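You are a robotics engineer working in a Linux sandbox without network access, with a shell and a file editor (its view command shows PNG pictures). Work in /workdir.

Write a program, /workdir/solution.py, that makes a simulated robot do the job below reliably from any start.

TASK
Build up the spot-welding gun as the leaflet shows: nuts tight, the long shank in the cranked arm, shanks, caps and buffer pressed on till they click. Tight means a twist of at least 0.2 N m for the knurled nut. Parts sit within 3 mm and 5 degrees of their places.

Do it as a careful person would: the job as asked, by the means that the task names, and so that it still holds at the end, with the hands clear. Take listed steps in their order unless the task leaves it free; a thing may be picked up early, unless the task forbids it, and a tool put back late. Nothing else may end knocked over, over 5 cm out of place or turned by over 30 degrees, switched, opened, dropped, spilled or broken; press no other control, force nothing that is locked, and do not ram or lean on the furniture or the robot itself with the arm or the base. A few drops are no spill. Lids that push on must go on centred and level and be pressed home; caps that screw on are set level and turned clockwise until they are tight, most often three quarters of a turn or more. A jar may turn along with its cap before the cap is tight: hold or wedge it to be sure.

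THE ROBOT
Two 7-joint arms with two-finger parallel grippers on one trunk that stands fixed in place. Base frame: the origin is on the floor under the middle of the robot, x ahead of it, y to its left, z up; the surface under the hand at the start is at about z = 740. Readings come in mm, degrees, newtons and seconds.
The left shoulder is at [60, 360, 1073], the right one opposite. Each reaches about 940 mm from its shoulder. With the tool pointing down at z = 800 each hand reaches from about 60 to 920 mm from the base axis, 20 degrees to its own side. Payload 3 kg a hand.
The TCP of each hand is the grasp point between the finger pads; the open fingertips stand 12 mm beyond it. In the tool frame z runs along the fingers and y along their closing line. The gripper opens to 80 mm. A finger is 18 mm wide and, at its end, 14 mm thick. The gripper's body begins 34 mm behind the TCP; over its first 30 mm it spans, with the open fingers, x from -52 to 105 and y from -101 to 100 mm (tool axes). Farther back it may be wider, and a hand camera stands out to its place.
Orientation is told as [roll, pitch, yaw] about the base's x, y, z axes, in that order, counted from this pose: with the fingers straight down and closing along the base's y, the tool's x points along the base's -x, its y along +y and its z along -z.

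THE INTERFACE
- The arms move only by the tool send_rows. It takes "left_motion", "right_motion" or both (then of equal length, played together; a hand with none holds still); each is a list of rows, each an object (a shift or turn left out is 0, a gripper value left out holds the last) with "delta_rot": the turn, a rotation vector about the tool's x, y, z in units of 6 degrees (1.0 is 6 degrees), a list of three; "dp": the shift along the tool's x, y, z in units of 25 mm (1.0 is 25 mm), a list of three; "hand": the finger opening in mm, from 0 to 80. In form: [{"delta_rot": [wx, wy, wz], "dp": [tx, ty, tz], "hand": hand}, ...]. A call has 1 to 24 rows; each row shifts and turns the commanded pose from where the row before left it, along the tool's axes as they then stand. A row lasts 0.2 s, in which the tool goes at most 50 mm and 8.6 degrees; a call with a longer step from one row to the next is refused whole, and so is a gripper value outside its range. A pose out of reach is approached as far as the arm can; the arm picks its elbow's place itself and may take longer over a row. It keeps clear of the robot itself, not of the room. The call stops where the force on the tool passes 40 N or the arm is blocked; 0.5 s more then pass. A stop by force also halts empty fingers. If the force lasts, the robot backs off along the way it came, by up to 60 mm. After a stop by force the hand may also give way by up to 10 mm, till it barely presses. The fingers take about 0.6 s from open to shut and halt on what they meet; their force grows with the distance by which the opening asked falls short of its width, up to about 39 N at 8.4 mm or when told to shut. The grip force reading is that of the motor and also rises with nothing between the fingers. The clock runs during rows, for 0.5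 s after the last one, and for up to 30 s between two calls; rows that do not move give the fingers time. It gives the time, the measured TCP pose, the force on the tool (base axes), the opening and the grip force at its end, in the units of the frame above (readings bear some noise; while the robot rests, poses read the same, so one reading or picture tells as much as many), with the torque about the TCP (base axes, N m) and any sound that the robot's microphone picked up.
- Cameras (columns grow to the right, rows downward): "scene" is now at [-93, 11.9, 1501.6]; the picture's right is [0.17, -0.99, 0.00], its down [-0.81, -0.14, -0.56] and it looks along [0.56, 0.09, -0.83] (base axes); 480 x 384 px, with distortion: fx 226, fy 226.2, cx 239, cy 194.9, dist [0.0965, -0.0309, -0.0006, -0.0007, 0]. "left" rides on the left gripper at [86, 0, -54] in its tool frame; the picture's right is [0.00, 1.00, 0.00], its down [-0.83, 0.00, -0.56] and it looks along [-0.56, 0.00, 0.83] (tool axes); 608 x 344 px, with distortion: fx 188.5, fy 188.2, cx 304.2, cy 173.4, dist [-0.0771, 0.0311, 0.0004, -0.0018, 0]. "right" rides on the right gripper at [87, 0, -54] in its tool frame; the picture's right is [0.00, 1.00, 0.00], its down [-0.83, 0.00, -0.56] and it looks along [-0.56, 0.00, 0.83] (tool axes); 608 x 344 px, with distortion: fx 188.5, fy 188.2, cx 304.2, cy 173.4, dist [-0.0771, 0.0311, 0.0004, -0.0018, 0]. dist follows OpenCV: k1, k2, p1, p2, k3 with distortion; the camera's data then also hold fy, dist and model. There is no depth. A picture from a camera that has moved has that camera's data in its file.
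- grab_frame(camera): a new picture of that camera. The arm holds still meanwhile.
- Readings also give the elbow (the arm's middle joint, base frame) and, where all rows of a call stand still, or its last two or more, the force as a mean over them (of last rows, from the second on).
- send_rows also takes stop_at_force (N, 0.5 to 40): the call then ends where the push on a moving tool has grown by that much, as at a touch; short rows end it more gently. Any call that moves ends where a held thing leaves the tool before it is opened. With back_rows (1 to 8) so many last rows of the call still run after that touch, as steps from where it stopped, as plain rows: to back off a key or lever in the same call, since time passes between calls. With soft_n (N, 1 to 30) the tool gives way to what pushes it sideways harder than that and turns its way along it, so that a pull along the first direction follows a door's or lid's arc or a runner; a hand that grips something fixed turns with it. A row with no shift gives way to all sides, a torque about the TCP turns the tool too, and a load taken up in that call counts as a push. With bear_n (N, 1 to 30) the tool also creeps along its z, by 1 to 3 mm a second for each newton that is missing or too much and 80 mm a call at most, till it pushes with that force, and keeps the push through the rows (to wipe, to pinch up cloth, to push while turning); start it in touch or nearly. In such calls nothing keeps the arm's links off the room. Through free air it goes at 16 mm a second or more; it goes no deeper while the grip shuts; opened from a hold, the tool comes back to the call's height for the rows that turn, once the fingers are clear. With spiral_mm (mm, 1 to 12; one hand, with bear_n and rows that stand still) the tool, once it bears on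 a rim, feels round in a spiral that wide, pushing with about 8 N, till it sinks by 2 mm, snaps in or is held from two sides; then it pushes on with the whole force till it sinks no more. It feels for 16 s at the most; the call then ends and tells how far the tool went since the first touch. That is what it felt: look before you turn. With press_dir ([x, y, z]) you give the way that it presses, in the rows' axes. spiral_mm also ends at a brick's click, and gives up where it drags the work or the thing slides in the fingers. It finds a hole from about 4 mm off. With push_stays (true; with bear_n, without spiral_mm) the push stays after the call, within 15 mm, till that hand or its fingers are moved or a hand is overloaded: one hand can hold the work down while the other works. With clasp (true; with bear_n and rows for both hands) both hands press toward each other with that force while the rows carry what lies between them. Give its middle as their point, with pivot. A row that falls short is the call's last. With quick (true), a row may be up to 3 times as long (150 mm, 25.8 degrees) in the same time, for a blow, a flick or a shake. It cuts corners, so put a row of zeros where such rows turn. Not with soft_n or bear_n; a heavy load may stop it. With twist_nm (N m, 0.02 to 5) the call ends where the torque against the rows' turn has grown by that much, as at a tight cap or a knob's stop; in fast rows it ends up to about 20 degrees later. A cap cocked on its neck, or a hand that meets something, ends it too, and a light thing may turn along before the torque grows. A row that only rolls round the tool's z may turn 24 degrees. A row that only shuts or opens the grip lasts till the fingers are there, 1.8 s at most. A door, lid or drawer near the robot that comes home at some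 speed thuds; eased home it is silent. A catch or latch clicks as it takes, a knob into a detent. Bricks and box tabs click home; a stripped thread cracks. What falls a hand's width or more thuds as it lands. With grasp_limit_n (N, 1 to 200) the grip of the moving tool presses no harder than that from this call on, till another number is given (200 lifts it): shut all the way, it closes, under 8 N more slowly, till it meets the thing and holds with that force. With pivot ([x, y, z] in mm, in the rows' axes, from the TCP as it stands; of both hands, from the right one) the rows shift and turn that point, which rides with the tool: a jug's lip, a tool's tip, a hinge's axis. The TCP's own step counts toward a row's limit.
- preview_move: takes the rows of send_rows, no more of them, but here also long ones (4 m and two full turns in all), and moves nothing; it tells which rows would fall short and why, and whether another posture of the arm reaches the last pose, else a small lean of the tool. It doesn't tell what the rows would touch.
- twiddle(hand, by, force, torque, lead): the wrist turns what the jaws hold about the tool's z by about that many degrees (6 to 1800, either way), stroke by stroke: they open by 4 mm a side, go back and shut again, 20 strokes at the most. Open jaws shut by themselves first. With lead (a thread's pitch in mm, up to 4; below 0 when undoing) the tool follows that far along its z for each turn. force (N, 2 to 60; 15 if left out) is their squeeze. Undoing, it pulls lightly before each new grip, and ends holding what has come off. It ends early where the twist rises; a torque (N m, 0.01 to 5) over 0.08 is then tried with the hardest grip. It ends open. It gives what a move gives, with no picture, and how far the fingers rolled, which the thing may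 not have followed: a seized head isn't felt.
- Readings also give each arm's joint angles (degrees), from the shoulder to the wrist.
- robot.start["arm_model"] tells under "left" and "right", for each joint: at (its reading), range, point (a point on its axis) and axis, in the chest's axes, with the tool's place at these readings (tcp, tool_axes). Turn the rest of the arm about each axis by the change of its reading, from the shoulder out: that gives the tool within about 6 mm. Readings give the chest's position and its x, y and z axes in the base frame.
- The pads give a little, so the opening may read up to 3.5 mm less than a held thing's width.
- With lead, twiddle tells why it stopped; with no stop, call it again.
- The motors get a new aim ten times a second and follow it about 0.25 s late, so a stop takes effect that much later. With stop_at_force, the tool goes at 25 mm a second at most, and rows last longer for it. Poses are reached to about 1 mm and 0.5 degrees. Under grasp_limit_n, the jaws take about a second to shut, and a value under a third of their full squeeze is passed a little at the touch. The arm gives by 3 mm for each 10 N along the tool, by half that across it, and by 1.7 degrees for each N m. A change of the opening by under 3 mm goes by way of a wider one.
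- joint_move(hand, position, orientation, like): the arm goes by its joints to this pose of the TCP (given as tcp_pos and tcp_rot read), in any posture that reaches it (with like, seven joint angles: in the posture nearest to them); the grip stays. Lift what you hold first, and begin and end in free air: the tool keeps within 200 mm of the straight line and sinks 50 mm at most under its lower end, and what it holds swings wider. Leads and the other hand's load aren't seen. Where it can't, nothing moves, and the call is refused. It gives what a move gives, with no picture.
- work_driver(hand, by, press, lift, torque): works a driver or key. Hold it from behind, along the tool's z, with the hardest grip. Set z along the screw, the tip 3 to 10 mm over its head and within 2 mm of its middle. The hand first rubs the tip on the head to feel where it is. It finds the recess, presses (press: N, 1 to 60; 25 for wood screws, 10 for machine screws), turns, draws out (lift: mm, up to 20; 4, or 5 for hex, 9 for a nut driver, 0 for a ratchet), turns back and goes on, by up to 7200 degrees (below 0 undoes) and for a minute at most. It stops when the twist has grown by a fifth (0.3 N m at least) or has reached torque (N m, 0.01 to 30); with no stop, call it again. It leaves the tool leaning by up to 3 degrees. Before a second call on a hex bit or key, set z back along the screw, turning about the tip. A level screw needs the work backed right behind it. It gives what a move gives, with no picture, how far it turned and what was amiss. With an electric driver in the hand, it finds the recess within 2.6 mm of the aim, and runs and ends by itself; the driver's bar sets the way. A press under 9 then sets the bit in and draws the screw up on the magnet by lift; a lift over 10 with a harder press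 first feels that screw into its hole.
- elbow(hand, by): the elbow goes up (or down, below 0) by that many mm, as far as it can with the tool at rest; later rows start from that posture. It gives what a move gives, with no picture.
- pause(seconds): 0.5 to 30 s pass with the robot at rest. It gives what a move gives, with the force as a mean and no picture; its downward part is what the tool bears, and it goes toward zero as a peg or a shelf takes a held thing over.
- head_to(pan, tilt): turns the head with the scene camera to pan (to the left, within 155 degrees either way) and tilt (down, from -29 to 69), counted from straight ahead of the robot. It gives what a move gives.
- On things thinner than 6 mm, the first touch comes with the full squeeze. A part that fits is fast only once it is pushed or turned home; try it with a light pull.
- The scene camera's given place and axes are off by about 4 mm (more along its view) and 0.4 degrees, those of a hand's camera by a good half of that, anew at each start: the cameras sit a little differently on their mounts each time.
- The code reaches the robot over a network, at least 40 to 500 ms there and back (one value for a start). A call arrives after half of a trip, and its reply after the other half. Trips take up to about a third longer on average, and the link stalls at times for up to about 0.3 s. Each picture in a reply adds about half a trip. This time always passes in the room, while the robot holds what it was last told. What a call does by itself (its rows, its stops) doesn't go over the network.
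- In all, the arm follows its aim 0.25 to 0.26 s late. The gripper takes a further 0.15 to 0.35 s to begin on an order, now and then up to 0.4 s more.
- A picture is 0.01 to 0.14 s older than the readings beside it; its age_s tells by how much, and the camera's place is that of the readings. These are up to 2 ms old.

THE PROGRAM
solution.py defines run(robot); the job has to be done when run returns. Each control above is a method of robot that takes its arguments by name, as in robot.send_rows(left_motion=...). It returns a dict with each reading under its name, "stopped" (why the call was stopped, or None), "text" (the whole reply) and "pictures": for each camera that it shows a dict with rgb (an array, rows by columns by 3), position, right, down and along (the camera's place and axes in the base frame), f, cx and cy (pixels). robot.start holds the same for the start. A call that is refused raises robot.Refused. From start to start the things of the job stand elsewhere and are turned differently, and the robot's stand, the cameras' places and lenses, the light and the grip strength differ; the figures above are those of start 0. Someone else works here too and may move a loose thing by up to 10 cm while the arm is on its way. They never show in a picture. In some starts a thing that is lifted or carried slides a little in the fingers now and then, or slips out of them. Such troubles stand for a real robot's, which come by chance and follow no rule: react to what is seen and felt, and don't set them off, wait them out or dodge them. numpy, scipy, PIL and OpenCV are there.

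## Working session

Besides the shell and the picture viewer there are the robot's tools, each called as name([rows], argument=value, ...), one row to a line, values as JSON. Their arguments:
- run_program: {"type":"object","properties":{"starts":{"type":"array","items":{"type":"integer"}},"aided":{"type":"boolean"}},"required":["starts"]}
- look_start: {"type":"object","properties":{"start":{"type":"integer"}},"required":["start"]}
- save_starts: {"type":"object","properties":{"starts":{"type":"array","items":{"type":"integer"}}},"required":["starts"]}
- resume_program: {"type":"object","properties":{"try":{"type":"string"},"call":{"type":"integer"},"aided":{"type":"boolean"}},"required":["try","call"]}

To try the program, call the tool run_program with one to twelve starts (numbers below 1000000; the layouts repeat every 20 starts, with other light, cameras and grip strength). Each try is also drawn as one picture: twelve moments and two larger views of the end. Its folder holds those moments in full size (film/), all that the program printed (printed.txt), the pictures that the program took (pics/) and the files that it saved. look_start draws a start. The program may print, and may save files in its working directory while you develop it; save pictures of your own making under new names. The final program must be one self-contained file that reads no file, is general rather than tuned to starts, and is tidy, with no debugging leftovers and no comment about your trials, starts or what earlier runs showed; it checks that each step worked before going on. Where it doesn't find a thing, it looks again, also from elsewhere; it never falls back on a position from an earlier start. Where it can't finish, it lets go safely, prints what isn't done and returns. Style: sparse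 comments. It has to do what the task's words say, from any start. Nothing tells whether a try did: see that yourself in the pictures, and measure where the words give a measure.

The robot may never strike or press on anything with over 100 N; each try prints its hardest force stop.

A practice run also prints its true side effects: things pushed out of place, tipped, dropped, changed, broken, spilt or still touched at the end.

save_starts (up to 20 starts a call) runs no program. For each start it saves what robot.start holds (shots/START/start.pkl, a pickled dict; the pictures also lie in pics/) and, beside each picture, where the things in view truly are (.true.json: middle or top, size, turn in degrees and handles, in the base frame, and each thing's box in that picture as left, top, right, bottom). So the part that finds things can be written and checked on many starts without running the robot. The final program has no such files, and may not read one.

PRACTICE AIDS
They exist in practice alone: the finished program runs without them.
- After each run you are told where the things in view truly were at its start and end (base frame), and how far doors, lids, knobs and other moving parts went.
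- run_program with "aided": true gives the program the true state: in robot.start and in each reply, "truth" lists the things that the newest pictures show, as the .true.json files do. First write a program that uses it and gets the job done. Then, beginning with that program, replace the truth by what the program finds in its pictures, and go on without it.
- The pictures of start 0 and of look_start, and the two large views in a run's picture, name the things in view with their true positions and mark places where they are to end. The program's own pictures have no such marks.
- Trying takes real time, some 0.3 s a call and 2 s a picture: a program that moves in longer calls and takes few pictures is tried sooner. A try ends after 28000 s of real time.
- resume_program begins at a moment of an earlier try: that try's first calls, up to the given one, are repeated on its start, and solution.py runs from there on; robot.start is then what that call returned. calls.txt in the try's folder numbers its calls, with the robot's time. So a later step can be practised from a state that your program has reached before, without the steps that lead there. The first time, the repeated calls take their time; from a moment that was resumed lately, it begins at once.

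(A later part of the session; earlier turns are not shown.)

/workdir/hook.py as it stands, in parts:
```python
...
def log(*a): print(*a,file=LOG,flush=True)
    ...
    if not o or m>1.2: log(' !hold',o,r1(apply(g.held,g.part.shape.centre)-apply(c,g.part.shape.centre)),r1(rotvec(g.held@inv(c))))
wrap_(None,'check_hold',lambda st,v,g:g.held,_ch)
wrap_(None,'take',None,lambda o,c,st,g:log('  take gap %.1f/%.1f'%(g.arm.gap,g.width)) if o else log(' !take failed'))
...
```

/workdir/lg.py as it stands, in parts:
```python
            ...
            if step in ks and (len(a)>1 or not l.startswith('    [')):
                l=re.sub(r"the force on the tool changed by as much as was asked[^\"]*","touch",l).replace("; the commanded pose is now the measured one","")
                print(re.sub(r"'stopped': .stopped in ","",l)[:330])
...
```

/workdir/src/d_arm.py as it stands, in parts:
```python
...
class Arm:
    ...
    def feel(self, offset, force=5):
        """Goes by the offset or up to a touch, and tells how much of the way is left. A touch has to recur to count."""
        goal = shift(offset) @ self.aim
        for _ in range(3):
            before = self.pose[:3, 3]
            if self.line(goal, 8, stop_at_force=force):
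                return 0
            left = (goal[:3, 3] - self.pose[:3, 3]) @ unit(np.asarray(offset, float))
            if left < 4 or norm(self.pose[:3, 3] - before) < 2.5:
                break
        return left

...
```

```bash
cd /workdir; cat > sp.py <<'E'
"raw calls of the insertions of a step: python sp.py RUN STEP"
import sys,glob,re
for spec in sys.argv[1:]:
    run,k=spec.split(':'); f=glob.glob(f'/workdir/runs/{run}*/log.txt')[0]; step=None; buf=[]; print('--',spec)
    for l in open(f).read().split('\n'):
        if l.startswith('STEP'): step=l.split()[1]
        if step!=k: continue
        if l.startswith('  check_hold'): buf=[]
        buf.append(l)
        if l.startswith(('  push',' !push')):
            i=[j for j,b in enumerate(buf) if 'stop_at_force' in b]; i=i[1]-1 if len(i)>1 else 0
            for b in buf[i:]:
                b=re.sub(r"the force on the tool changed by as much as was asked[^\"]*","touch",b).replace("; the commanded pose is now the measured one","")
                b=re.sub(r"'stopped': .stopped in row \d+ \(\w+ hand\): ","",b); b=re.sub(r" gf [\d.]+ q\[[^]]*\]| t[\d.]+","",b); b=b.replace("'stop_at_force'","saf").replace("it sank and bears again or is held from two sides","sank")
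                print(b.strip()[:300])
E
python sp.py 011_start6:0 011_start6:8 011_start4:13 011_start4:14 011_start1:0
```

```text
-- 011_start6:0
[65] r 1  [447.1 161.8 838.6] r[0.2 0.3 90.3] F[-0.1 -0.3 -4.7] M[0.02 0.01 -0.01] gap 15.5
[66] r 8 {saf: 5} [445.9 161.4 814.3] r[0.2 0.1 90.3] F[-0.4 0.1 -4.9] M[0.09 0.0 -0.04] gap 15.5 {touch"}
[67] r 5 {saf: 5} [445.9 161.4 814.6] r[0.2 0.2 90.3] F[-0.4 0.0 -4.8] M[0.04 -0.01 -0.05] gap 15.5 {touch"}
[68] r 3 {'bear_n': 8 'spiral_mm': 3} [445.8 161.4 812.6] r[-0.2 0.4 90.6] F[1.6 2.9 -4.2] M[0.04 -0.06 -0.04] gap 15.5 {sank' 'the right tool went since the first touch': '[-0.4 0.0 -1.7]'}
[69] r 3 {'bear_n': 8 'spiral_mm': 3} [446.5 161.7 811.8] r[0.2 0.7 89.7] F[0.7 -0.3 -2.0] M[0.12 -0.01 0.05] gap 15.5 {sank' 'the right tool went since the first touch': '[0.8 0.1 -0.6]'}
[70] r 3 {'bear_n': 8 'spiral_mm': 5} [445.8 161.4 805.9] r[-0.2 0.8 90.0] F[1.8 2.7 -5.1] M[0.05 -0.04 0.0] gap 15.5 {sank' 'the right tool went since the first touch': '[-0.7 0.0 -5.8]'}
!push failed calls 5 at [0.6 -1.0 17.3] drop 0 spirals 3  pitch 1
[103] r 1  [446.8 162.0 838.4] r[0.1 -0.2 90.2] F[0.7 0.5 -5.4] M[0.03 0.02 0.0] gap 15.7
[104] r 8 {saf: 5} [446.1 161.6 790.4] r[0.1 -0.2 90.2] F[0.2 -0.9 -5.1] M[-0.03 -0.01 -0.01] gap 15.7 {touch"}
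[105] r 1 {saf: 5} [446.1 161.5 790.4] r[0.0 -0.1 90.2] F[-0.1 1.1 -4.9] M[-0.12 0.02 -0.02] gap 15.7 {touch"}
push calls 2 at [0.2 -0.8 0.8] drop 0 spirals 0  pitch 0
-- 011_start6:8
[417] r 1  [607.7 83.4 818.4] r[-0.1 0.0 45.7] F[0.3 0.2 0.2] M[-0.01 -0.01 0.0] gap 18.4
[418] r 3 {saf: 5} [608.9 83.5 813.3] r[-0.1 0.0 45.7] F[0.0 -0.3 -0.6] M[-0.03 0.04 0.02] gap 18.4 {touch"}
[419] r 3 {'bear_n': 8 'spiral_mm': 3} [605.7 76.0 806.8] r[0.5 0.2 47.2] F[7.7 -2.2 6.9] M[-0.15 -0.14 0.03] gap 18.4 {'the right tool went since the first touch': '[-3.6 -7.5 0.1]'}
push calls 2 at [7.3 -2.5 1.6] drop 3 spirals 1  pitch 1
-- 011_start4:13
[600] l 1  [464.1 146.5 831.3] r[0.2 10.0 22.0] F[0.7 -0.3 -1.2] M[0.02 0.01 -0.02] gap 15.1
[601] l 5 {saf: 5} [464.5 147.2 812.1] r[-0.2 9.8 22.1] F[0.2 -0.4 -1.8] M[0.04 -0.03 -0.01] gap 14.2 {touch"}
[602] l 1 {saf: 5} [464.8 147.2 812.0] r[-0.2 9.7 21.6] F[-0.7 0.5 -0.3] M[0.03 0.02 0.01] gap 14.2 {touch"}
[603] l 3 {'bear_n': 8 'spiral_mm': 3} [466.1 154.5 806.9] r[0.1 10.2 21.1] F[-6.3 3.1 8.2] M[0.01 0.04 -0.19] gap 13.8 {'the left tool went since the first touch': '[1.5 7.4 -5.1]'}
push calls 3 at [-8.1 0.7 -1.4] drop 0 spirals 1  pitch 10
-- 011_start4:14
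[652] r 1  [441.9 52.8 834.3] r[-0.3 9.6 60.1] F[-0.3 -0.1 -0.5] M[0.02 0.03 0.01] gap 22.8
[653] r 3 {saf: 5} [442.0 52.4 830.9] r[-0.3 9.6 60.1] F[0.9 -0.9 -0.2] M[-0.02 -0.03 -0.01] gap 22.8 {touch"}
[654] r 3 {saf: 5} [441.9 52.2 830.4] r[0.0 9.8 59.8] F[-0.1 -0.2 -0.4] M[0.04 -0.01 0.02] gap 22.7 {touch"}
[655] r 3 {'bear_n': 8 'spiral_mm': 3} [436.8 42.9 818.0] r[-0.2 10.1 58.6] F[-0.5 0.7 0.3] M[0.0 0.03 0.04] gap 14.6 {sank' 'the right tool went since the first touch': '[-5.3 -9.4 -12.0]'}
push calls 3 at [9.2 -5.0 3.7] drop 0 spirals 1  pitch 10
[723] r 1  [441.0 50.3 834.0] r[-0.1 -0.2 59.9] F[0.2 0.0 -1.2] M[0.03 0.01 0.0] gap 24.8
[724] r 3 {saf: 5} [440.9 50.5 829.8] r[-0.1 -0.2 59.9] F[-0.2 0.1 0.3] M[0.01 0.02 0.01] gap 24.7 {touch"}
[725] r 3 {saf: 5} [441.0 50.5 829.8] r[-0.1 -0.2 59.9] F[-0.3 -0.3 0.1] M[0.02 0.02 0.01] gap 24.7 {touch"}
[726] r 3 {'bear_n': 8 'spiral_mm': 3} [441.8 51.7 822.8] r[-0.1 -0.2 59.9] F[-0.8 0.2 0.7] M[-0.05 0.06 0.0] gap 24.1 {sank' 'the right tool went since the first touch': '[0.7 1.2 -7.1]'}
push calls 3 at [-1.3 1.0 8.5] drop 0 spirals 1  pitch 0
-- 011_start1:0
[58] l 1  [547.7 261.6 843.7] r[-0.1 10.9 89.6] F[-0.4 0.9 -5.2] M[-0.02 -0.01 0.01] gap 15.5
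[59] l 8 {saf: 5} [546.3 261.5 809.9] r[-0.1 10.8 90.0] F[-1.6 -0.4 -5.2] M[0.02 0.01 0.0] gap 15.5 {touch"}
[60] l 4 {saf: 5} [546.4 261.5 809.5] r[0.0 10.9 89.9] F[-3.9 1.1 -2.9] M[-0.05 0.02 -0.06] gap 15.5 {touch"}
[61] l 3 {'bear_n': 8 'spiral_mm': 3} [545.7 261.5 808.7] r[-0.3 10.5 90.6] F[1.3 0.1 -4.7] M[0.13 0.01 -0.07] gap 15.5 {sank' 'the left tool went since the first touch': '[-0.8 -0.1 -0.5]'}
[62] l 3 {'bear_n': 8 'spiral_mm': 3} [546.1 261.5 808.3] r[0.0 10.7 90.4] F[-0.1 1.6 -1.7] M[0.04 -0.03 -0.08] gap 15.5 {sank' 'the left tool went since the first touch': '[0.3 0.0 -0.2]'}
[63] l 3 {'bear_n': 8 'spiral_mm': 5} [545.7 261.4 807.9] r[-0.5 10.6 90.4] F[1.8 0.4 -4.9] M[0.09 -0.01 0.03] gap 15.5 {sank' 'the left tool went since the first touch': '[-0.5 0.0 -0.2]'}
!push failed calls 5 at [-0.2 -0.7 13.3] drop 0 spirals 3  pitch 11
[92] l 1  [545.8 262.1 838.8] r[0.1 0.1 -89.7] F[0.3 0.0 -5.7] M[0.02 -0.02 0.05] gap 15.6
[93] l 8 {saf: 5} [546.3 261.6 790.3] r[0.1 0.0 -90.2] F[0.5 -0.3 -5.6] M[0.0 -0.02 0.01] gap 15.6 {touch"}
push calls 1 at [0.7 -0.1 1.3] drop 0 spirals 0  pitch 0
```

```bash
cd /workdir && ls && wc -l src/*
```

```text
__pycache__
ba.py
bak
build.sh
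c1.py
c2.py
c3.py
cal0.pkl
dev.py
dry.py
fake.py
fix.pkl
g1.py
g2.py
g3.py
g4.py
g5.py
hook.py
lay.py
lg.py
m.py
o0
o1
pics
plot.py
pr.py
prof.out
replay.out
replay.py
runs
shots
solution.py
sp.py
src
start0
sub.py
t.py
tl.py
top.py
tr.py
up.py
v
x1.py
x2.py
x3.py
x4.py
x5.py
x6.py
xh.py
xlib.py
  235 src/a_geom.py
  111 src/b_model.py
  181 src/c_view.py
  175 src/d_arm.py
  339 src/e_plan.py
   42 src/f_move.py
  107 src/g_find.py
  212 src/h_parts.py
   48 src/k_steps.py
  145 src/m_job.py
  113 src/n_hands.py
  203 src/p_fit.py
 1911 total
```

```bash
cd /workdir && cat src/a_geom* src/b_model* src/c_view*
```

```text
"""Builds up the spot-welding gun in the order of its leaflet. Lengths in mm, angles in degrees."""
import collections
import contextlib
import functools
import itertools
import math
from types import SimpleNamespace

import cv2
import numpy as np
from scipy.spatial import ConvexHull
from scipy.spatial.transform import Rotation

X, Y, Z = np.eye(3)
BENCH_LEVEL = 740


# ---------------------------------------------------------------- poses

def shift(*p):
    T = np.eye(4)
    T[:3, 3] = np.ravel(p)
    return T


def turn(axis, angle=1.0):
    T = np.eye(4)
    T[:3, :3] = Rotation.from_rotvec(np.radians(angle) * np.asarray(axis, float)).as_matrix()
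    return T


def twist(v):
    return shift(v[:3]) @ turn(v[3:6])


def inv(T):
    out = np.eye(4)
    out[:3, :3] = T[:3, :3].T
    out[:3, 3] = -T[:3, :3].T @ T[:3, 3]
    return out


def apply(T, P):
    return np.asarray(P, float) @ T[:3, :3].T + T[:3, 3]


def rotvec(T):
    return np.degrees(Rotation.from_matrix(T[:3, :3]).as_rotvec())


def norm(v):
    return np.sqrt(np.einsum('...i,...i', v, v))


def unit(v):
    return v / np.maximum(norm(v), 1e-9)[..., None]


def angle_between(a, b):
    return np.degrees(np.arccos(np.clip(unit(a) @ unit(b), -1, 1)))


def heading(v):
    return np.degrees(np.arctan2(v[1], v[0]))


def wrap(a, period=360):
    return (a + period / 2) % period - period / 2


def turned_about(T, point, axis, angle=1.0):
    return shift(point) @ turn(axis, angle) @ shift(-np.asarray(point, float)) @ T


def between(A, B, t):
    T = A @ turn(rotvec(inv(A) @ B), t)
    T[:3, 3] = (1 - t) * A[:3, 3] + t * B[:3, 3]
    return T


def level_grid(x0, x1, y0, y1, z, step):
    x, y = np.meshgrid(np.arange(x0, x1 + 1e-6, step), np.arange(y0, y1 + 1e-6, step), indexing='ij')
    return np.stack([x, y, np.full_like(x, z)], -1)


# ---------------------------------------------------------------- shapes made of convex solids

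def circle(x, y, r, n=24):
    a = (np.arange(n) + 0.5) * 2 * np.pi / n
    return np.c_[x + r * np.cos(a), y + r * np.sin(a)]


def prism(outline, z0, z1):
    return np.vstack([np.c_[outline, np.full(len(outline), z)] for z in (z0, z1)])


def box(x0, x1, y0, y1, z0, z1, r=0):
    corners = itertools.product((x0 + r, x1 - r), (y0 + r, y1 - r))
    return prism(np.vstack([circle(x, y, r, 16) if r else [(x, y)] for x, y in corners]), z0, z1)


def post(x, y, r, z0, z1):
    return prism(circle(x, y, r), z0, z1)


def lathe(*profile):
    return np.vstack([np.c_[circle(0, 0, r), np.full(24, z)] for r, z in profile])


def rod(a, b, r):
    a, b = np.array(a, float), np.array(b, float)
    w = unit(b - a)
    u = unit(np.cross(w, Z))
    ring = circle(0, 0, r) @ np.array([u, np.cross(w, u)])
    return np.vstack([a + ring, b + ring])


def hole(centre, r, facing=Z):
    """The rim of a bore, as points, tangents and the normal of the face around it."""
    u = unit(np.cross(facing, (0.3, 0.5, 0.7)))
    ring = circle(0, 0, 1, max(16, int(4 * r))) @ np.array([u, np.cross(facing, u)])
    return centre + r * ring, np.cross(facing, ring), np.tile(facing, (len(ring), 1))


def bore(x, y, r, z0, z1):
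    return [hole((x, y, z1), r), hole((x, y, z0), r, -Z)]


def outline_mark(corners, spacing=2.5):
    corners = np.array(corners, float)
    P, T = [], []
    for a, b in zip(corners, np.roll(corners, -1, 0)):
        n = int(norm(b - a) / spacing)
        P.append(a + np.outer((np.arange(n) + 0.5) / n, b - a))
        T.append(np.tile(unit(b - a), (n, 1)))
    return np.vstack(P), np.vstack(T), np.tile(Z, (sum(map(len, P)), 1))


class Solid:
    """A convex hull with its face planes and points sampled along its edges."""

    def __init__(self, points, paint=None, spacing=2.0, edges=True):
        hull = ConvexHull(points)
        self.paint = paint
        self.points = hull.points[hull.vertices]
        self.centre = (self.points.min(0) + self.points.max(0)) / 2
        self.radius = norm(self.points - self.centre).max()
        self.planes = np.unique(hull.equations.round(5), axis=0)
        normals, rows = hull.equations[:, :3], []
        for i, k in itertools.product(range(len(normals)), range(3)):
            j = hull.neighbors[i, k]
            if j > i and normals[i] @ normals[j] < 0.9999:
                a, b = hull.points[np.delete(hull.simplices[i], k)]
                n = max(1, round(norm(b - a) / spacing))
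                rest = np.tile(np.r_[unit(b - a), normals[i], normals[j]], (n, 1))
                rows.append(np.c_[a + np.outer((np.arange(n) + 0.5) / n, b - a), rest])
        self.edges = np.vstack(rows)[:None if edges else 0]

    def distance(self, P):
        """Signed distance; outside near a corner it is on the short side."""
        return (self.planes[:, :3] @ np.reshape(P, (-1, 3)).T + self.planes[:, 3:]).max(0)

    def entry(self, eye, rays):
        """How far each ray from the eye goes before it enters the solid."""
        to_centre = self.centre - eye
        near = np.flatnonzero(rays @ to_centre > np.sqrt(max(to_centre @ to_centre - self.radius ** 2, 0)))
        slope = self.planes[:, :3] @ rays[near].T + 1e-12
        cut = -(self.planes[:, :3] @ eye + self.planes[:, 3] + 0.15)[:, None] / slope
        enter, leave = np.where(slope < 0, cut, 0).max(0), np.where(slope > 0, cut, np.inf).min(0)
        out = np.full(len(rays), np.inf)
        out[near] = np.where(enter < leave, enter, np.inf)
        return out


class Shape:
    def __init__(self, solids, marks=()):
        self.solids = solids
        rows = []
        for s in solids:
            keep = np.ones(len(s.edges), bool)
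            for other in solids:
                if other is not s:
                    keep &= other.distance(s.edges[:, :3]) > 0.05
            rows.append(s.edges[keep])
        rows += [np.c_[P, T, N, N] for P, T, N in marks]
        self.P, self.T, self.N1, self.N2 = np.split(np.vstack(rows), 4, axis=1)
        facets = (self.N1 * self.N2).sum(1)
        self.crease = (facets < 0.6) | (facets > 0.99995)
        self.points = np.vstack([s.points for s in solids])
        self.centre = (self.points.min(0) + self.points.max(0)) / 2
        self.radius = norm(self.points - self.centre).max()

    def distance(self, P):
        return np.min([s.distance(P) for s in self.solids], 0)

    def blocks(self, eye, P):
        rays = unit(P - eye)
        return np.min([s.entry(eye, rays) for s in self.solids], 0) < norm(P - eye)

    def visible_edges(self, eye):
        sight = eye - self.P
        front1, front2 = (np.einsum('ij,ij->i', N, sight) > 0 for N in (self.N1, self.N2))
        index = np.flatnonzero((front1 != front2) | (self.crease & front1))
        return index[~self.blocks(eye, self.P[index])]


class Bulk:
    """Placed convex solids, stacked for quick clearance tests."""

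    def __init__(self, placed):
        self.corners = [np.c_[apply(T, s.points), np.ones(len(s.points))] for s, T in placed]
        self.faces = [s.planes @ inv(T) for s, T in placed]
        self.centres = np.array([T @ (*s.centre, 1) for s, T in placed])
        self.radii = np.array([s.radius for s, _ in placed])
        self.points, self.planes = np.vstack(self.corners), np.vstack(self.faces)
        self.first_plane = np.cumsum([0] + [len(f) for f in self.faces[:-1]])

    def ball_gaps(self, other, T):
        return np.maximum.reduceat(other.centres @ (self.planes @ T).T, self.first_plane, 1) - other.radii[:, None]

    def clearance(self, other, T):
        """A lower bound on the distance to the other bulk at the pose T, up to 25."""
        back, least = inv(T), 25.0
        bounds = np.maximum(self.ball_gaps(other, T).T, other.ball_gaps(self, back))
        for k in np.argsort(bounds, None):
            i, j = divmod(k, len(other.radii))
            if bounds[i, j] >= least or least < -4:
                break
            gap = (other.corners[j] @ (self.faces[i] @ T).T).min(0).max()
            if gap < least:
                least = min(least, max(gap, (self.corners[i] @ (other.faces[j] @ back).T).min(0).max()))
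        return least

    def lowest(self, T):
        return float((self.points @ T[2]).min())


# ---------------------------------------------------------------- the things on the bench
# Gun frame: origin on the bench under the pivot post, x toward the transformer, y toward the cylinder.
# Each part goes to its place along its own -z.

STUDS = {'clamp': (-6, -100, 81), 'pivot': (0, 0, 86), 'post': (64, 0, 86), 'terminal': (38, -54, 75)}
CRANK_STUD = (-59.5, 32)
LINK = (8, 62)
PEG = (-44, 66.5)

GUN = Shape([
    Solid(box(-145.5, 169.5, -122, 87, 0, 9), 'steel'),
    Solid(box(-62, 165.5, -117, 83.2, 8, 20.5, 10), 'steel'),
    Solid(box(84, 161, -114, -36, 19, 72, 4), 'steel', edges=False),
    Solid(box(-40, 84.5, -113, -87.3, 19, 35), 'copper'),
    Solid(box(25, 84.5, -66.8, -41.3, 19, 55), 'copper'),
    Solid(box(-50, -34.2, -57.8, -40.2, 19, 55.3), 'white'),
    Solid(box(-135.9, -120.1, -109, -91.2, 8, 37.3), 'white'),
    Solid(box(-135.9, -120.1, 27, 44.8, 8, 37.3), 'white'),
    Solid(post(*LINK, 10.7, 35, 44.3), 'steel'),
    Solid(rod((17, 62, 39), (60, 62, 39), 4), 'steel', edges=False),
    Solid(box(59, 161, 44, 80, 19, 61), 'black', edges=False),
    *[Solid(post(x, 0, 14.7, 19, 29.8), 'steel') for x in (0, 64)],
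    *[Solid(post(x, 0, 6, 29, 71), 'steel') for x in (0, 64)],
    *[Solid(post(x, y, 3.8, 31, z), 'steel', edges=False) for x, y, z in STUDS.values()],
    *[Solid(post(x, -100, 3, 31, 66), 'steel', edges=False) for x in (-28, 16)],
    Solid(post(*PEG, 3, 19, 47.5), 'steel', edges=False),
    *[Solid(post(-133.5, y, 7, 8, 14), 'steel', edges=False) for y in (-61, -1)],
], [outline_mark([(100.8, -93.9, 72.8), (147, -93.9, 72.8), (147, -53.8, 72.8), (100.8, -53.8, 72.8)]),
    hole((*LINK, 44.3), 4.7)])

CRADLES = (-72, -24, 24, 72)
TRAY = Shape([
    Solid(box(-95, 95, -94, 94, 0, 8), 'white'),
    *[Solid(box(x + dx - 1.2, x + dx + 1.2, -84, -37, 7, 11), 'steel', edges=False) for x in CRADLES for dx in (-7, 7)],
    *[Solid(post(x, y, r, 7, z), 'steel', edges=False) for x, y, r, z in
      ((-67, 66, 5.5, 20), (-67, 66, 9, 15), (0, 66, 5.5, 24), (67, 66, 5, 24), (-67, 4, 3.5, 20), (67, 4, 3, 14), (0, 4, 7, 28))],
])

LEAFLET = Shape([Solid([(x, y, z) for x in (-212, 212) for y, z in ((0, 0), (162, 263), (230, 0))])])


def bush_shape(flange, body, bore_r, height):
    return Shape([Solid(post(0, 0, flange, height - 4, height), 'copper'), Solid(post(0, 0, body, 0, height - 3), 'copper')],
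                 bore(0, 0, bore_r, 0, height))


def shank_shape(body):
    return Shape([Solid(lathe((4.3, 0), (5.5, 2), (5.6, 16)), 'copper'), Solid(post(0, 0, 8, 15.3, 15.3 + body), 'copper'),
                  Solid(lathe((5.5, 15 + body), (5.4, 21 + body), (4.3, 22.7 + body)), 'copper')])


def three_holes(height):
    return [rim for x, r in ((-22, 3.8), (0, 5), (22, 3.8)) for rim in bore(x, 0, r, 0, height)]


def shunt_shape():
    path = [(-33, 0), (-55, 0), (-70, 1.5), (-82.5, 6), (-91.5, 14.5), (-96.5, 27), (-97.7, 40), (-97.7, 53)]
    solids = [box(-23, 11.7, -10.8, 10.8, 0, 4.2, 3), box(-108.5, -86.9, 62.9, 97.6, 0, 4.2, 3),
              rod((-19, 0, 7), (-33.5, 0, 7), 7.3), rod((-97.7, 67, 7), (-97.7, 52.5, 7), 7.3)]
    for a, b in zip(np.array(path), path[1:]):
        solids.append(rod((*(a - unit(b - a)), 7), (*(b + unit(b - a)), 7), 6.7))
    return Shape([Solid(s, 'copper') for s in solids], bore(0, 0, 4.8, 0, 4.2) + bore(-97.7, 85.9, 4.8, 0, 4.2))


SHAPES = {
    'straight arm': Shape([Solid(box(-32.7, 32.7, -12, 12, 0, 20, 2.5), 'copper'),
                           Solid(rod((-157, 0, 10), (-32, 0, 10), 8), 'copper'),
                           Solid(box(-178.3, -156, -12, 12, 0, 20), 'copper')],
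                          three_holes(20) + [hole((-167, 12, 10), 6, Y)]),
    'clamp plate': Shape([Solid(box(-33, 33, -12, 12, 0, 10, 2.5), 'black')], three_holes(10)),
    'nut': Shape([Solid(post(0, 0, 12.6, 5, 14.6), 'brass'), Solid(post(0, 0, 8, 0, 6), 'brass')], bore(0, 0, 4.9, 0, 14.6)),
    'buffer': Shape([Solid(lathe((9, 0), (9, 17), (7, 19)), 'black')], [hole((0, 0, 0), 3.6, -Z), hole((0, 0, 19), 7)]),
    'washer': Shape([Solid(post(0, 0, 17, 0, 4.8), 'copper')], bore(0, 0, 6.8, 0, 4.8)),
    'sleeve': Shape([Solid(post(0, 0, 9.8, 0, 30), 'grey')], bore(0, 0, 6.6, 0, 30)),
    'cranked arm': Shape([Solid(prism(np.vstack([circle(0, 0, 18.7), circle(-64.8, 36, 14)]), 0, 20), 'silver'),
                          Solid(prism(np.vstack([circle(0, 0, 12.4), circle(*LINK, 12.4)]), 10, 20), 'silver'),
                          Solid(rod((-163, 36, 10), (-66, 36, 10), 8), 'copper'),
                          Solid(box(-184.6, -162, 24, 48, 0, 20), 'copper'),
                          Solid(post(*CRANK_STUD, 3.8, 19, 40), 'steel')],
                         bore(0, 0, 9.6, 0, 20) + bore(*LINK, 6.5, 10, 20) + [hole((-173, 24, 10), 6, -Y)]),
    'large bush': bush_shape(15, 8.7, 6.4, 24),
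    'small bush': bush_shape(10, 5.7, 4.5, 14),
    'pin': Shape([Solid(post(0, 0, 9, 27.5, 38), 'red'), Solid(post(0, 0, 3.9, 0, 28), 'steel')]),
    'side plate': Shape([Solid(prism(np.vstack([circle(-32, 0, 16), circle(32, 0, 16)]), 0, 9.8), 'green')],
                        bore(-32, 0, 6.5, 0, 9.8) + bore(32, 0, 6.5, 0, 9.8)),
    'shunt': shunt_shape(),
    'short shank': shank_shape(14.6),
    'long shank': shank_shape(28.6),
    'cap': Shape([Solid(lathe((8, 0), (8, 13), (7.4, 16.5), (5.8, 19.7), (3, 22.3)), 'copper')], [hole((0, 0, 0), 5.8, -Z)]),
}


def finger_solids(gap):
    solids = []
    for side in (-1, 1):
        def section(half, inner, outer, z):
            return [(x, side * (gap / 2 + y), z) for x in (-half, half) for y in (inner, outer)]
        solids.append(section(9, 0, 14, 12) + section(9, 0, 15, -5))
        solids.append(section(9, 6, 15, -4) + section(10.5, 12, 27, -30) + section(10.5, 12, 27, -35))
        solids.append(section(10.5, 0, 27, -26) + section(10.5, 0, 27, -35))
    return [Solid(np.array(s, float), edges=False) for s in solids]


HAND_BODY = [Solid(s, edges=False) for s in (
    np.vstack([box(-19, 19, -90, 90, -35, -34), box(-24, 24, -103, 103, -55, -50), box(-32, 32, -103, 103, -130, -100)]),
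    box(-54, -20, -22, 22, -92, -37),
    np.array([(x, y, z) for y in (-24, 24) for x, z in ((20, -80), (20, -110), (74, -50), (92, -42), (113, -74), (95, -100))]),
    post(0, 0, 62, -300, -125),
)]


# ---------------------------------------------------------------- pictures and model fitting

PAINTS = [None, 'bench', 'steel', 'white', 'silver', 'grey', 'black', 'copper', 'brass', 'red', 'green']


@functools.cache
def lens_rays(size, f, c, dist):
    """The direction of every second pixel, in the camera's frame."""
    uv = np.stack(np.meshgrid(np.arange(0.5, size[0], 2), np.arange(0.5, size[1], 2)), -1).reshape(-1, 1, 2)
    K = np.array([[f[0], 0, c[0]], [0, f[1], c[1]], [0, 0, 1]])
    xy = cv2.undistortPointsIter(uv, K, np.array(dist), None, None, (3, 30, 1e-6))[:, 0]
    return unit(np.c_[xy, np.ones(len(xy))])


class View:
    """A picture with its camera. `mount` corrects the camera's given pose."""

    def __init__(self, pic, mount=None, masks=()):
        self.img = cv2.GaussianBlur(np.asarray(pic['rgb'], np.float32), (0, 0), 0.6)
        self.size = np.array(self.img.shape[1::-1])
        self.f = np.array([pic['f'], pic.get('fy', pic['f'])], float)
        self.c = np.array([pic['cx'], pic['cy']], float)
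        self.dist = np.array(pic.get('dist', np.zeros(5)), float)
        u, _, v = np.linalg.svd(np.array([pic['right'], pic['down'], pic['along']], float).T)
        self.given = shift(pic['position'])
        self.given[:3, :3] = u @ v
        self.T = self.given if mount is None else self.given @ mount
        self.masks = list(masks)
        self.balance = self.depth = self.expected = None

    @property
    def eye(self):
        return self.T[:3, 3]

    def pixels(self, C):
        """Pixels of points given in the camera's frame."""
        depth = np.maximum(C[..., 2], 0.2 * norm(C))
        k1, k2, p1, p2, k3 = self.dist.tolist()
        x, y = C[..., 0] / depth, C[..., 1] / depth
        r2 = np.minimum(x * x + y * y, 4.5)
        g = 1 + r2 * (k1 + r2 * (k2 + r2 * k3)) + 2 * (p1 * y + p2 * x)
        return np.stack([(x * g + p2 * r2) * self.f[0] + self.c[0], (y * g + p1 * r2) * self.f[1] + self.c[1]], -1)

    def project(self, P):
        return self.pixels(apply(inv(self.T), P))

    def expect(self, things):
        """Draws the known things, to tell for each pixel how far off they are and of what paint."""
        rays = lens_rays(*map(tuple, (self.size, self.f, self.c, self.dist)))
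        depth = (BENCH_LEVEL - self.eye[2]) / np.minimum(rays @ self.T[2, :3], -0.01)
        paint = np.full(len(rays), PAINTS.index('bench'), np.uint8)
        for shape, T in self.masks + list(things):
            seat = inv(T) @ self.T
            to_centre = apply(inv(seat), shape.centre)
            near = np.flatnonzero(rays @ to_centre > np.sqrt(max(to_centre @ to_centre - shape.radius ** 2, 0))
                                  - 1e3 * (norm(to_centre) < shape.radius))
            turned = rays[near] @ seat[:3, :3].T
            for solid in shape.solids:
                entry = solid.entry(seat[:3, 3], turned)
                paint[near[entry < depth[near]]] = PAINTS.index(solid.paint)
                depth[near] = np.minimum(depth[near], entry)
        self.depth, self.expected = (cv2.resize(a.reshape(self.size[1] // 2, -1), self.size, interpolation=cv2.INTER_NEAREST)
                                     for a in (depth.astype(np.float32), paint))
        return self

    def window(self, low, high):
        cut = np.s_[low[1]:high[1], low[0]:high[0]]
        return SimpleNamespace(img=self.img[cut], depth=self.depth[cut], expected=self.expected[cut], balance=self.balance)

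    def sample(self, uv, img=None):
        uv = np.asarray(uv, np.float32)
        img = self.img if img is None else img
        count = uv.size // 2
        flat = np.resize(uv, (count // 1024 + 1, min(count + 1, 1024), 2))
        out = cv2.remap(img, flat, None, cv2.INTER_LINEAR, borderMode=cv2.BORDER_REPLICATE)
        return out.reshape((-1,) + img.shape[2:])[:count].reshape(uv.shape[:-1] + img.shape[2:])

    def holds(self, uv, border=3):
        inside = (uv > border) & (uv < self.size - 1 - border)
        return inside[..., 0] & inside[..., 1]

    def sees(self, P, others=(), border=3):
        """Which points lie in the picture with none of the (shape, pose) pairs in front of them."""
        uv = self.project(P)
        ok = self.holds(uv, border) & ((P - self.eye) @ self.T[:3, 2] > 10)
        if self.depth is not None:
            ok &= norm(P - self.eye) < self.sample(uv, self.depth) + 4
        for shape, T in list(others) + (self.masks if self.depth is None else []):
            if ok.any():
                back = inv(T)
                ok[ok] = ~shape.blocks(apply(back, self.eye), apply(back, P[ok]))
        return ok

    def edge_profiles(self, P, T, reach):
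        """Colour contrast across the model's edges, at half-pixel steps out to +-reach."""
        uv = self.project(P)
        along = unit(self.project(P + 0.2 * T) - uv)
        across = along[:, ::-1] * (1, -1)
        steps = np.arange(-2 * reach - 2, 2 * reach + 3) / 2
        line = uv[:, None] + steps[:, None] * across[:, None]
        colour = np.mean([self.sample(line + k * along[:, None]) for k in (-1, 0, 1)], 0)
        slope = norm(colour[:, 2:] - colour[:, :-2])
        return uv, across, steps[1:-1], slope, slope / (norm(colour.mean(1))[:, None] + 40)

    def find_edges(self, P, T, reach):
        """For each model edge point: the pixel of the likeliest picture edge, its normal and a weight."""
        uv, across, steps, slope, contrast = self.edge_profiles(P, T, reach)
        peak = (slope[:, 1:-1] >= slope[:, :-2]) & (slope[:, 1:-1] > slope[:, 2:])
        strength = contrast[:, 1:-1] / (contrast[:, 1:-1] + 0.12) * peak
        k = (strength * np.exp(-0.5 * (steps[1:-1] / reach) ** 2)).argmax(1)
        i = np.arange(len(P))
        a, b, c = slope[i, k], slope[i, k + 1], slope[i, k + 2]
        offset = steps[k + 1] + 0.25 * np.clip((a - c) / np.minimum(a - 2 * b + c, -1e-6), -1, 1)
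        return uv + offset[:, None] * across, across, np.maximum(strength[i, k] - 0.1, 0)


def seen_edges(view, shape, T, others=(), most=350):
    index = shape.visible_edges(apply(inv(T), view.eye))
    index = index[view.sees(apply(T, shape.P[index]), others)]
    return index[np.linspace(0, len(index) - 1, min(most, len(index))).astype(int)]


def align(scene, spread, reaches, others=()):
    """Fits parameters so that model edges fall on picture edges.

    scene(x) lists (view, camera pose, shape, pose); spread is the prior's width for each parameter.
    """
    x = np.zeros(len(spread))
    prior = np.diag(1 / np.asarray(spread, float) ** 2)
    for reach in reaches:
        found = []
        for view, camera, shape, T in scene(x):
            view.T = camera
            index = seen_edges(view, shape, T, others)
            edges = len(index) and view.find_edges(apply(T, shape.P[index]), shape.T[index] @ T[:3, :3].T, reach)
            found.append((index, edges))
        if sum(len(index) for index, _ in found) < 10:
            break

        def misfit(x):
            return np.concatenate([((view.pixels(apply(inv(camera) @ T, shape.P[index])) - e[0]) * e[1]).sum(1)
                                   for (view, camera, shape, T), (index, e) in zip(scene(x), found) if e])

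        weight = np.concatenate([e[2] for _, e in found if e])
        r = misfit(x)
        J = np.transpose([(misfit(x + 0.01 * d) - r) / 0.01 for d in np.eye(len(x))])
        step = np.zeros(len(x))
        for _ in range(6):
            w = weight / (1 + ((r + J @ step) / (0.3 * reach)) ** 2)
            step = -np.linalg.solve(J.T @ (J * w[:, None]) + prior, J.T @ (w * r) + prior @ x)
        x = x + step
    return x


def fit(views, shape, T, spread, reaches=(4, 3, 2, 1.5, 1.5), others=(), about=None):
    """Refines a pose. spread: the doubt in x, y, z and in the turns about them; 0 keeps one fixed."""
    spread = np.asarray(spread, float)
    free = np.flatnonzero(spread)
    frame = shift(apply(T, shape.centre)) if about is None else about
    local = inv(frame) @ T

    def posed(x):
        v = np.zeros(6)
        v[free] = x
        return frame @ twist(v) @ local

    return posed(align(lambda x: [(v, v.T, shape, posed(x)) for v in views], spread[free], reaches, others))


def edge_score(views, shape, T, others=()):
    """The share of the model's edges that the pictures confirm, and how many were in sight."""
    hits = []
    for view in views:
        index = seen_edges(view, shape, T, others)
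        if len(index):
            P = apply(T, shape.P[index])
            uv, across, weight = view.find_edges(P, shape.T[index] @ T[:3, :3].T, 2)
            hits.append(np.minimum(weight / 0.25, 1) * np.exp(-(norm(uv - view.project(P)) / 0.9) ** 2))
    return (np.concatenate(hits).mean(), sum(map(len, hits))) if hits else (0.0, 0)
```

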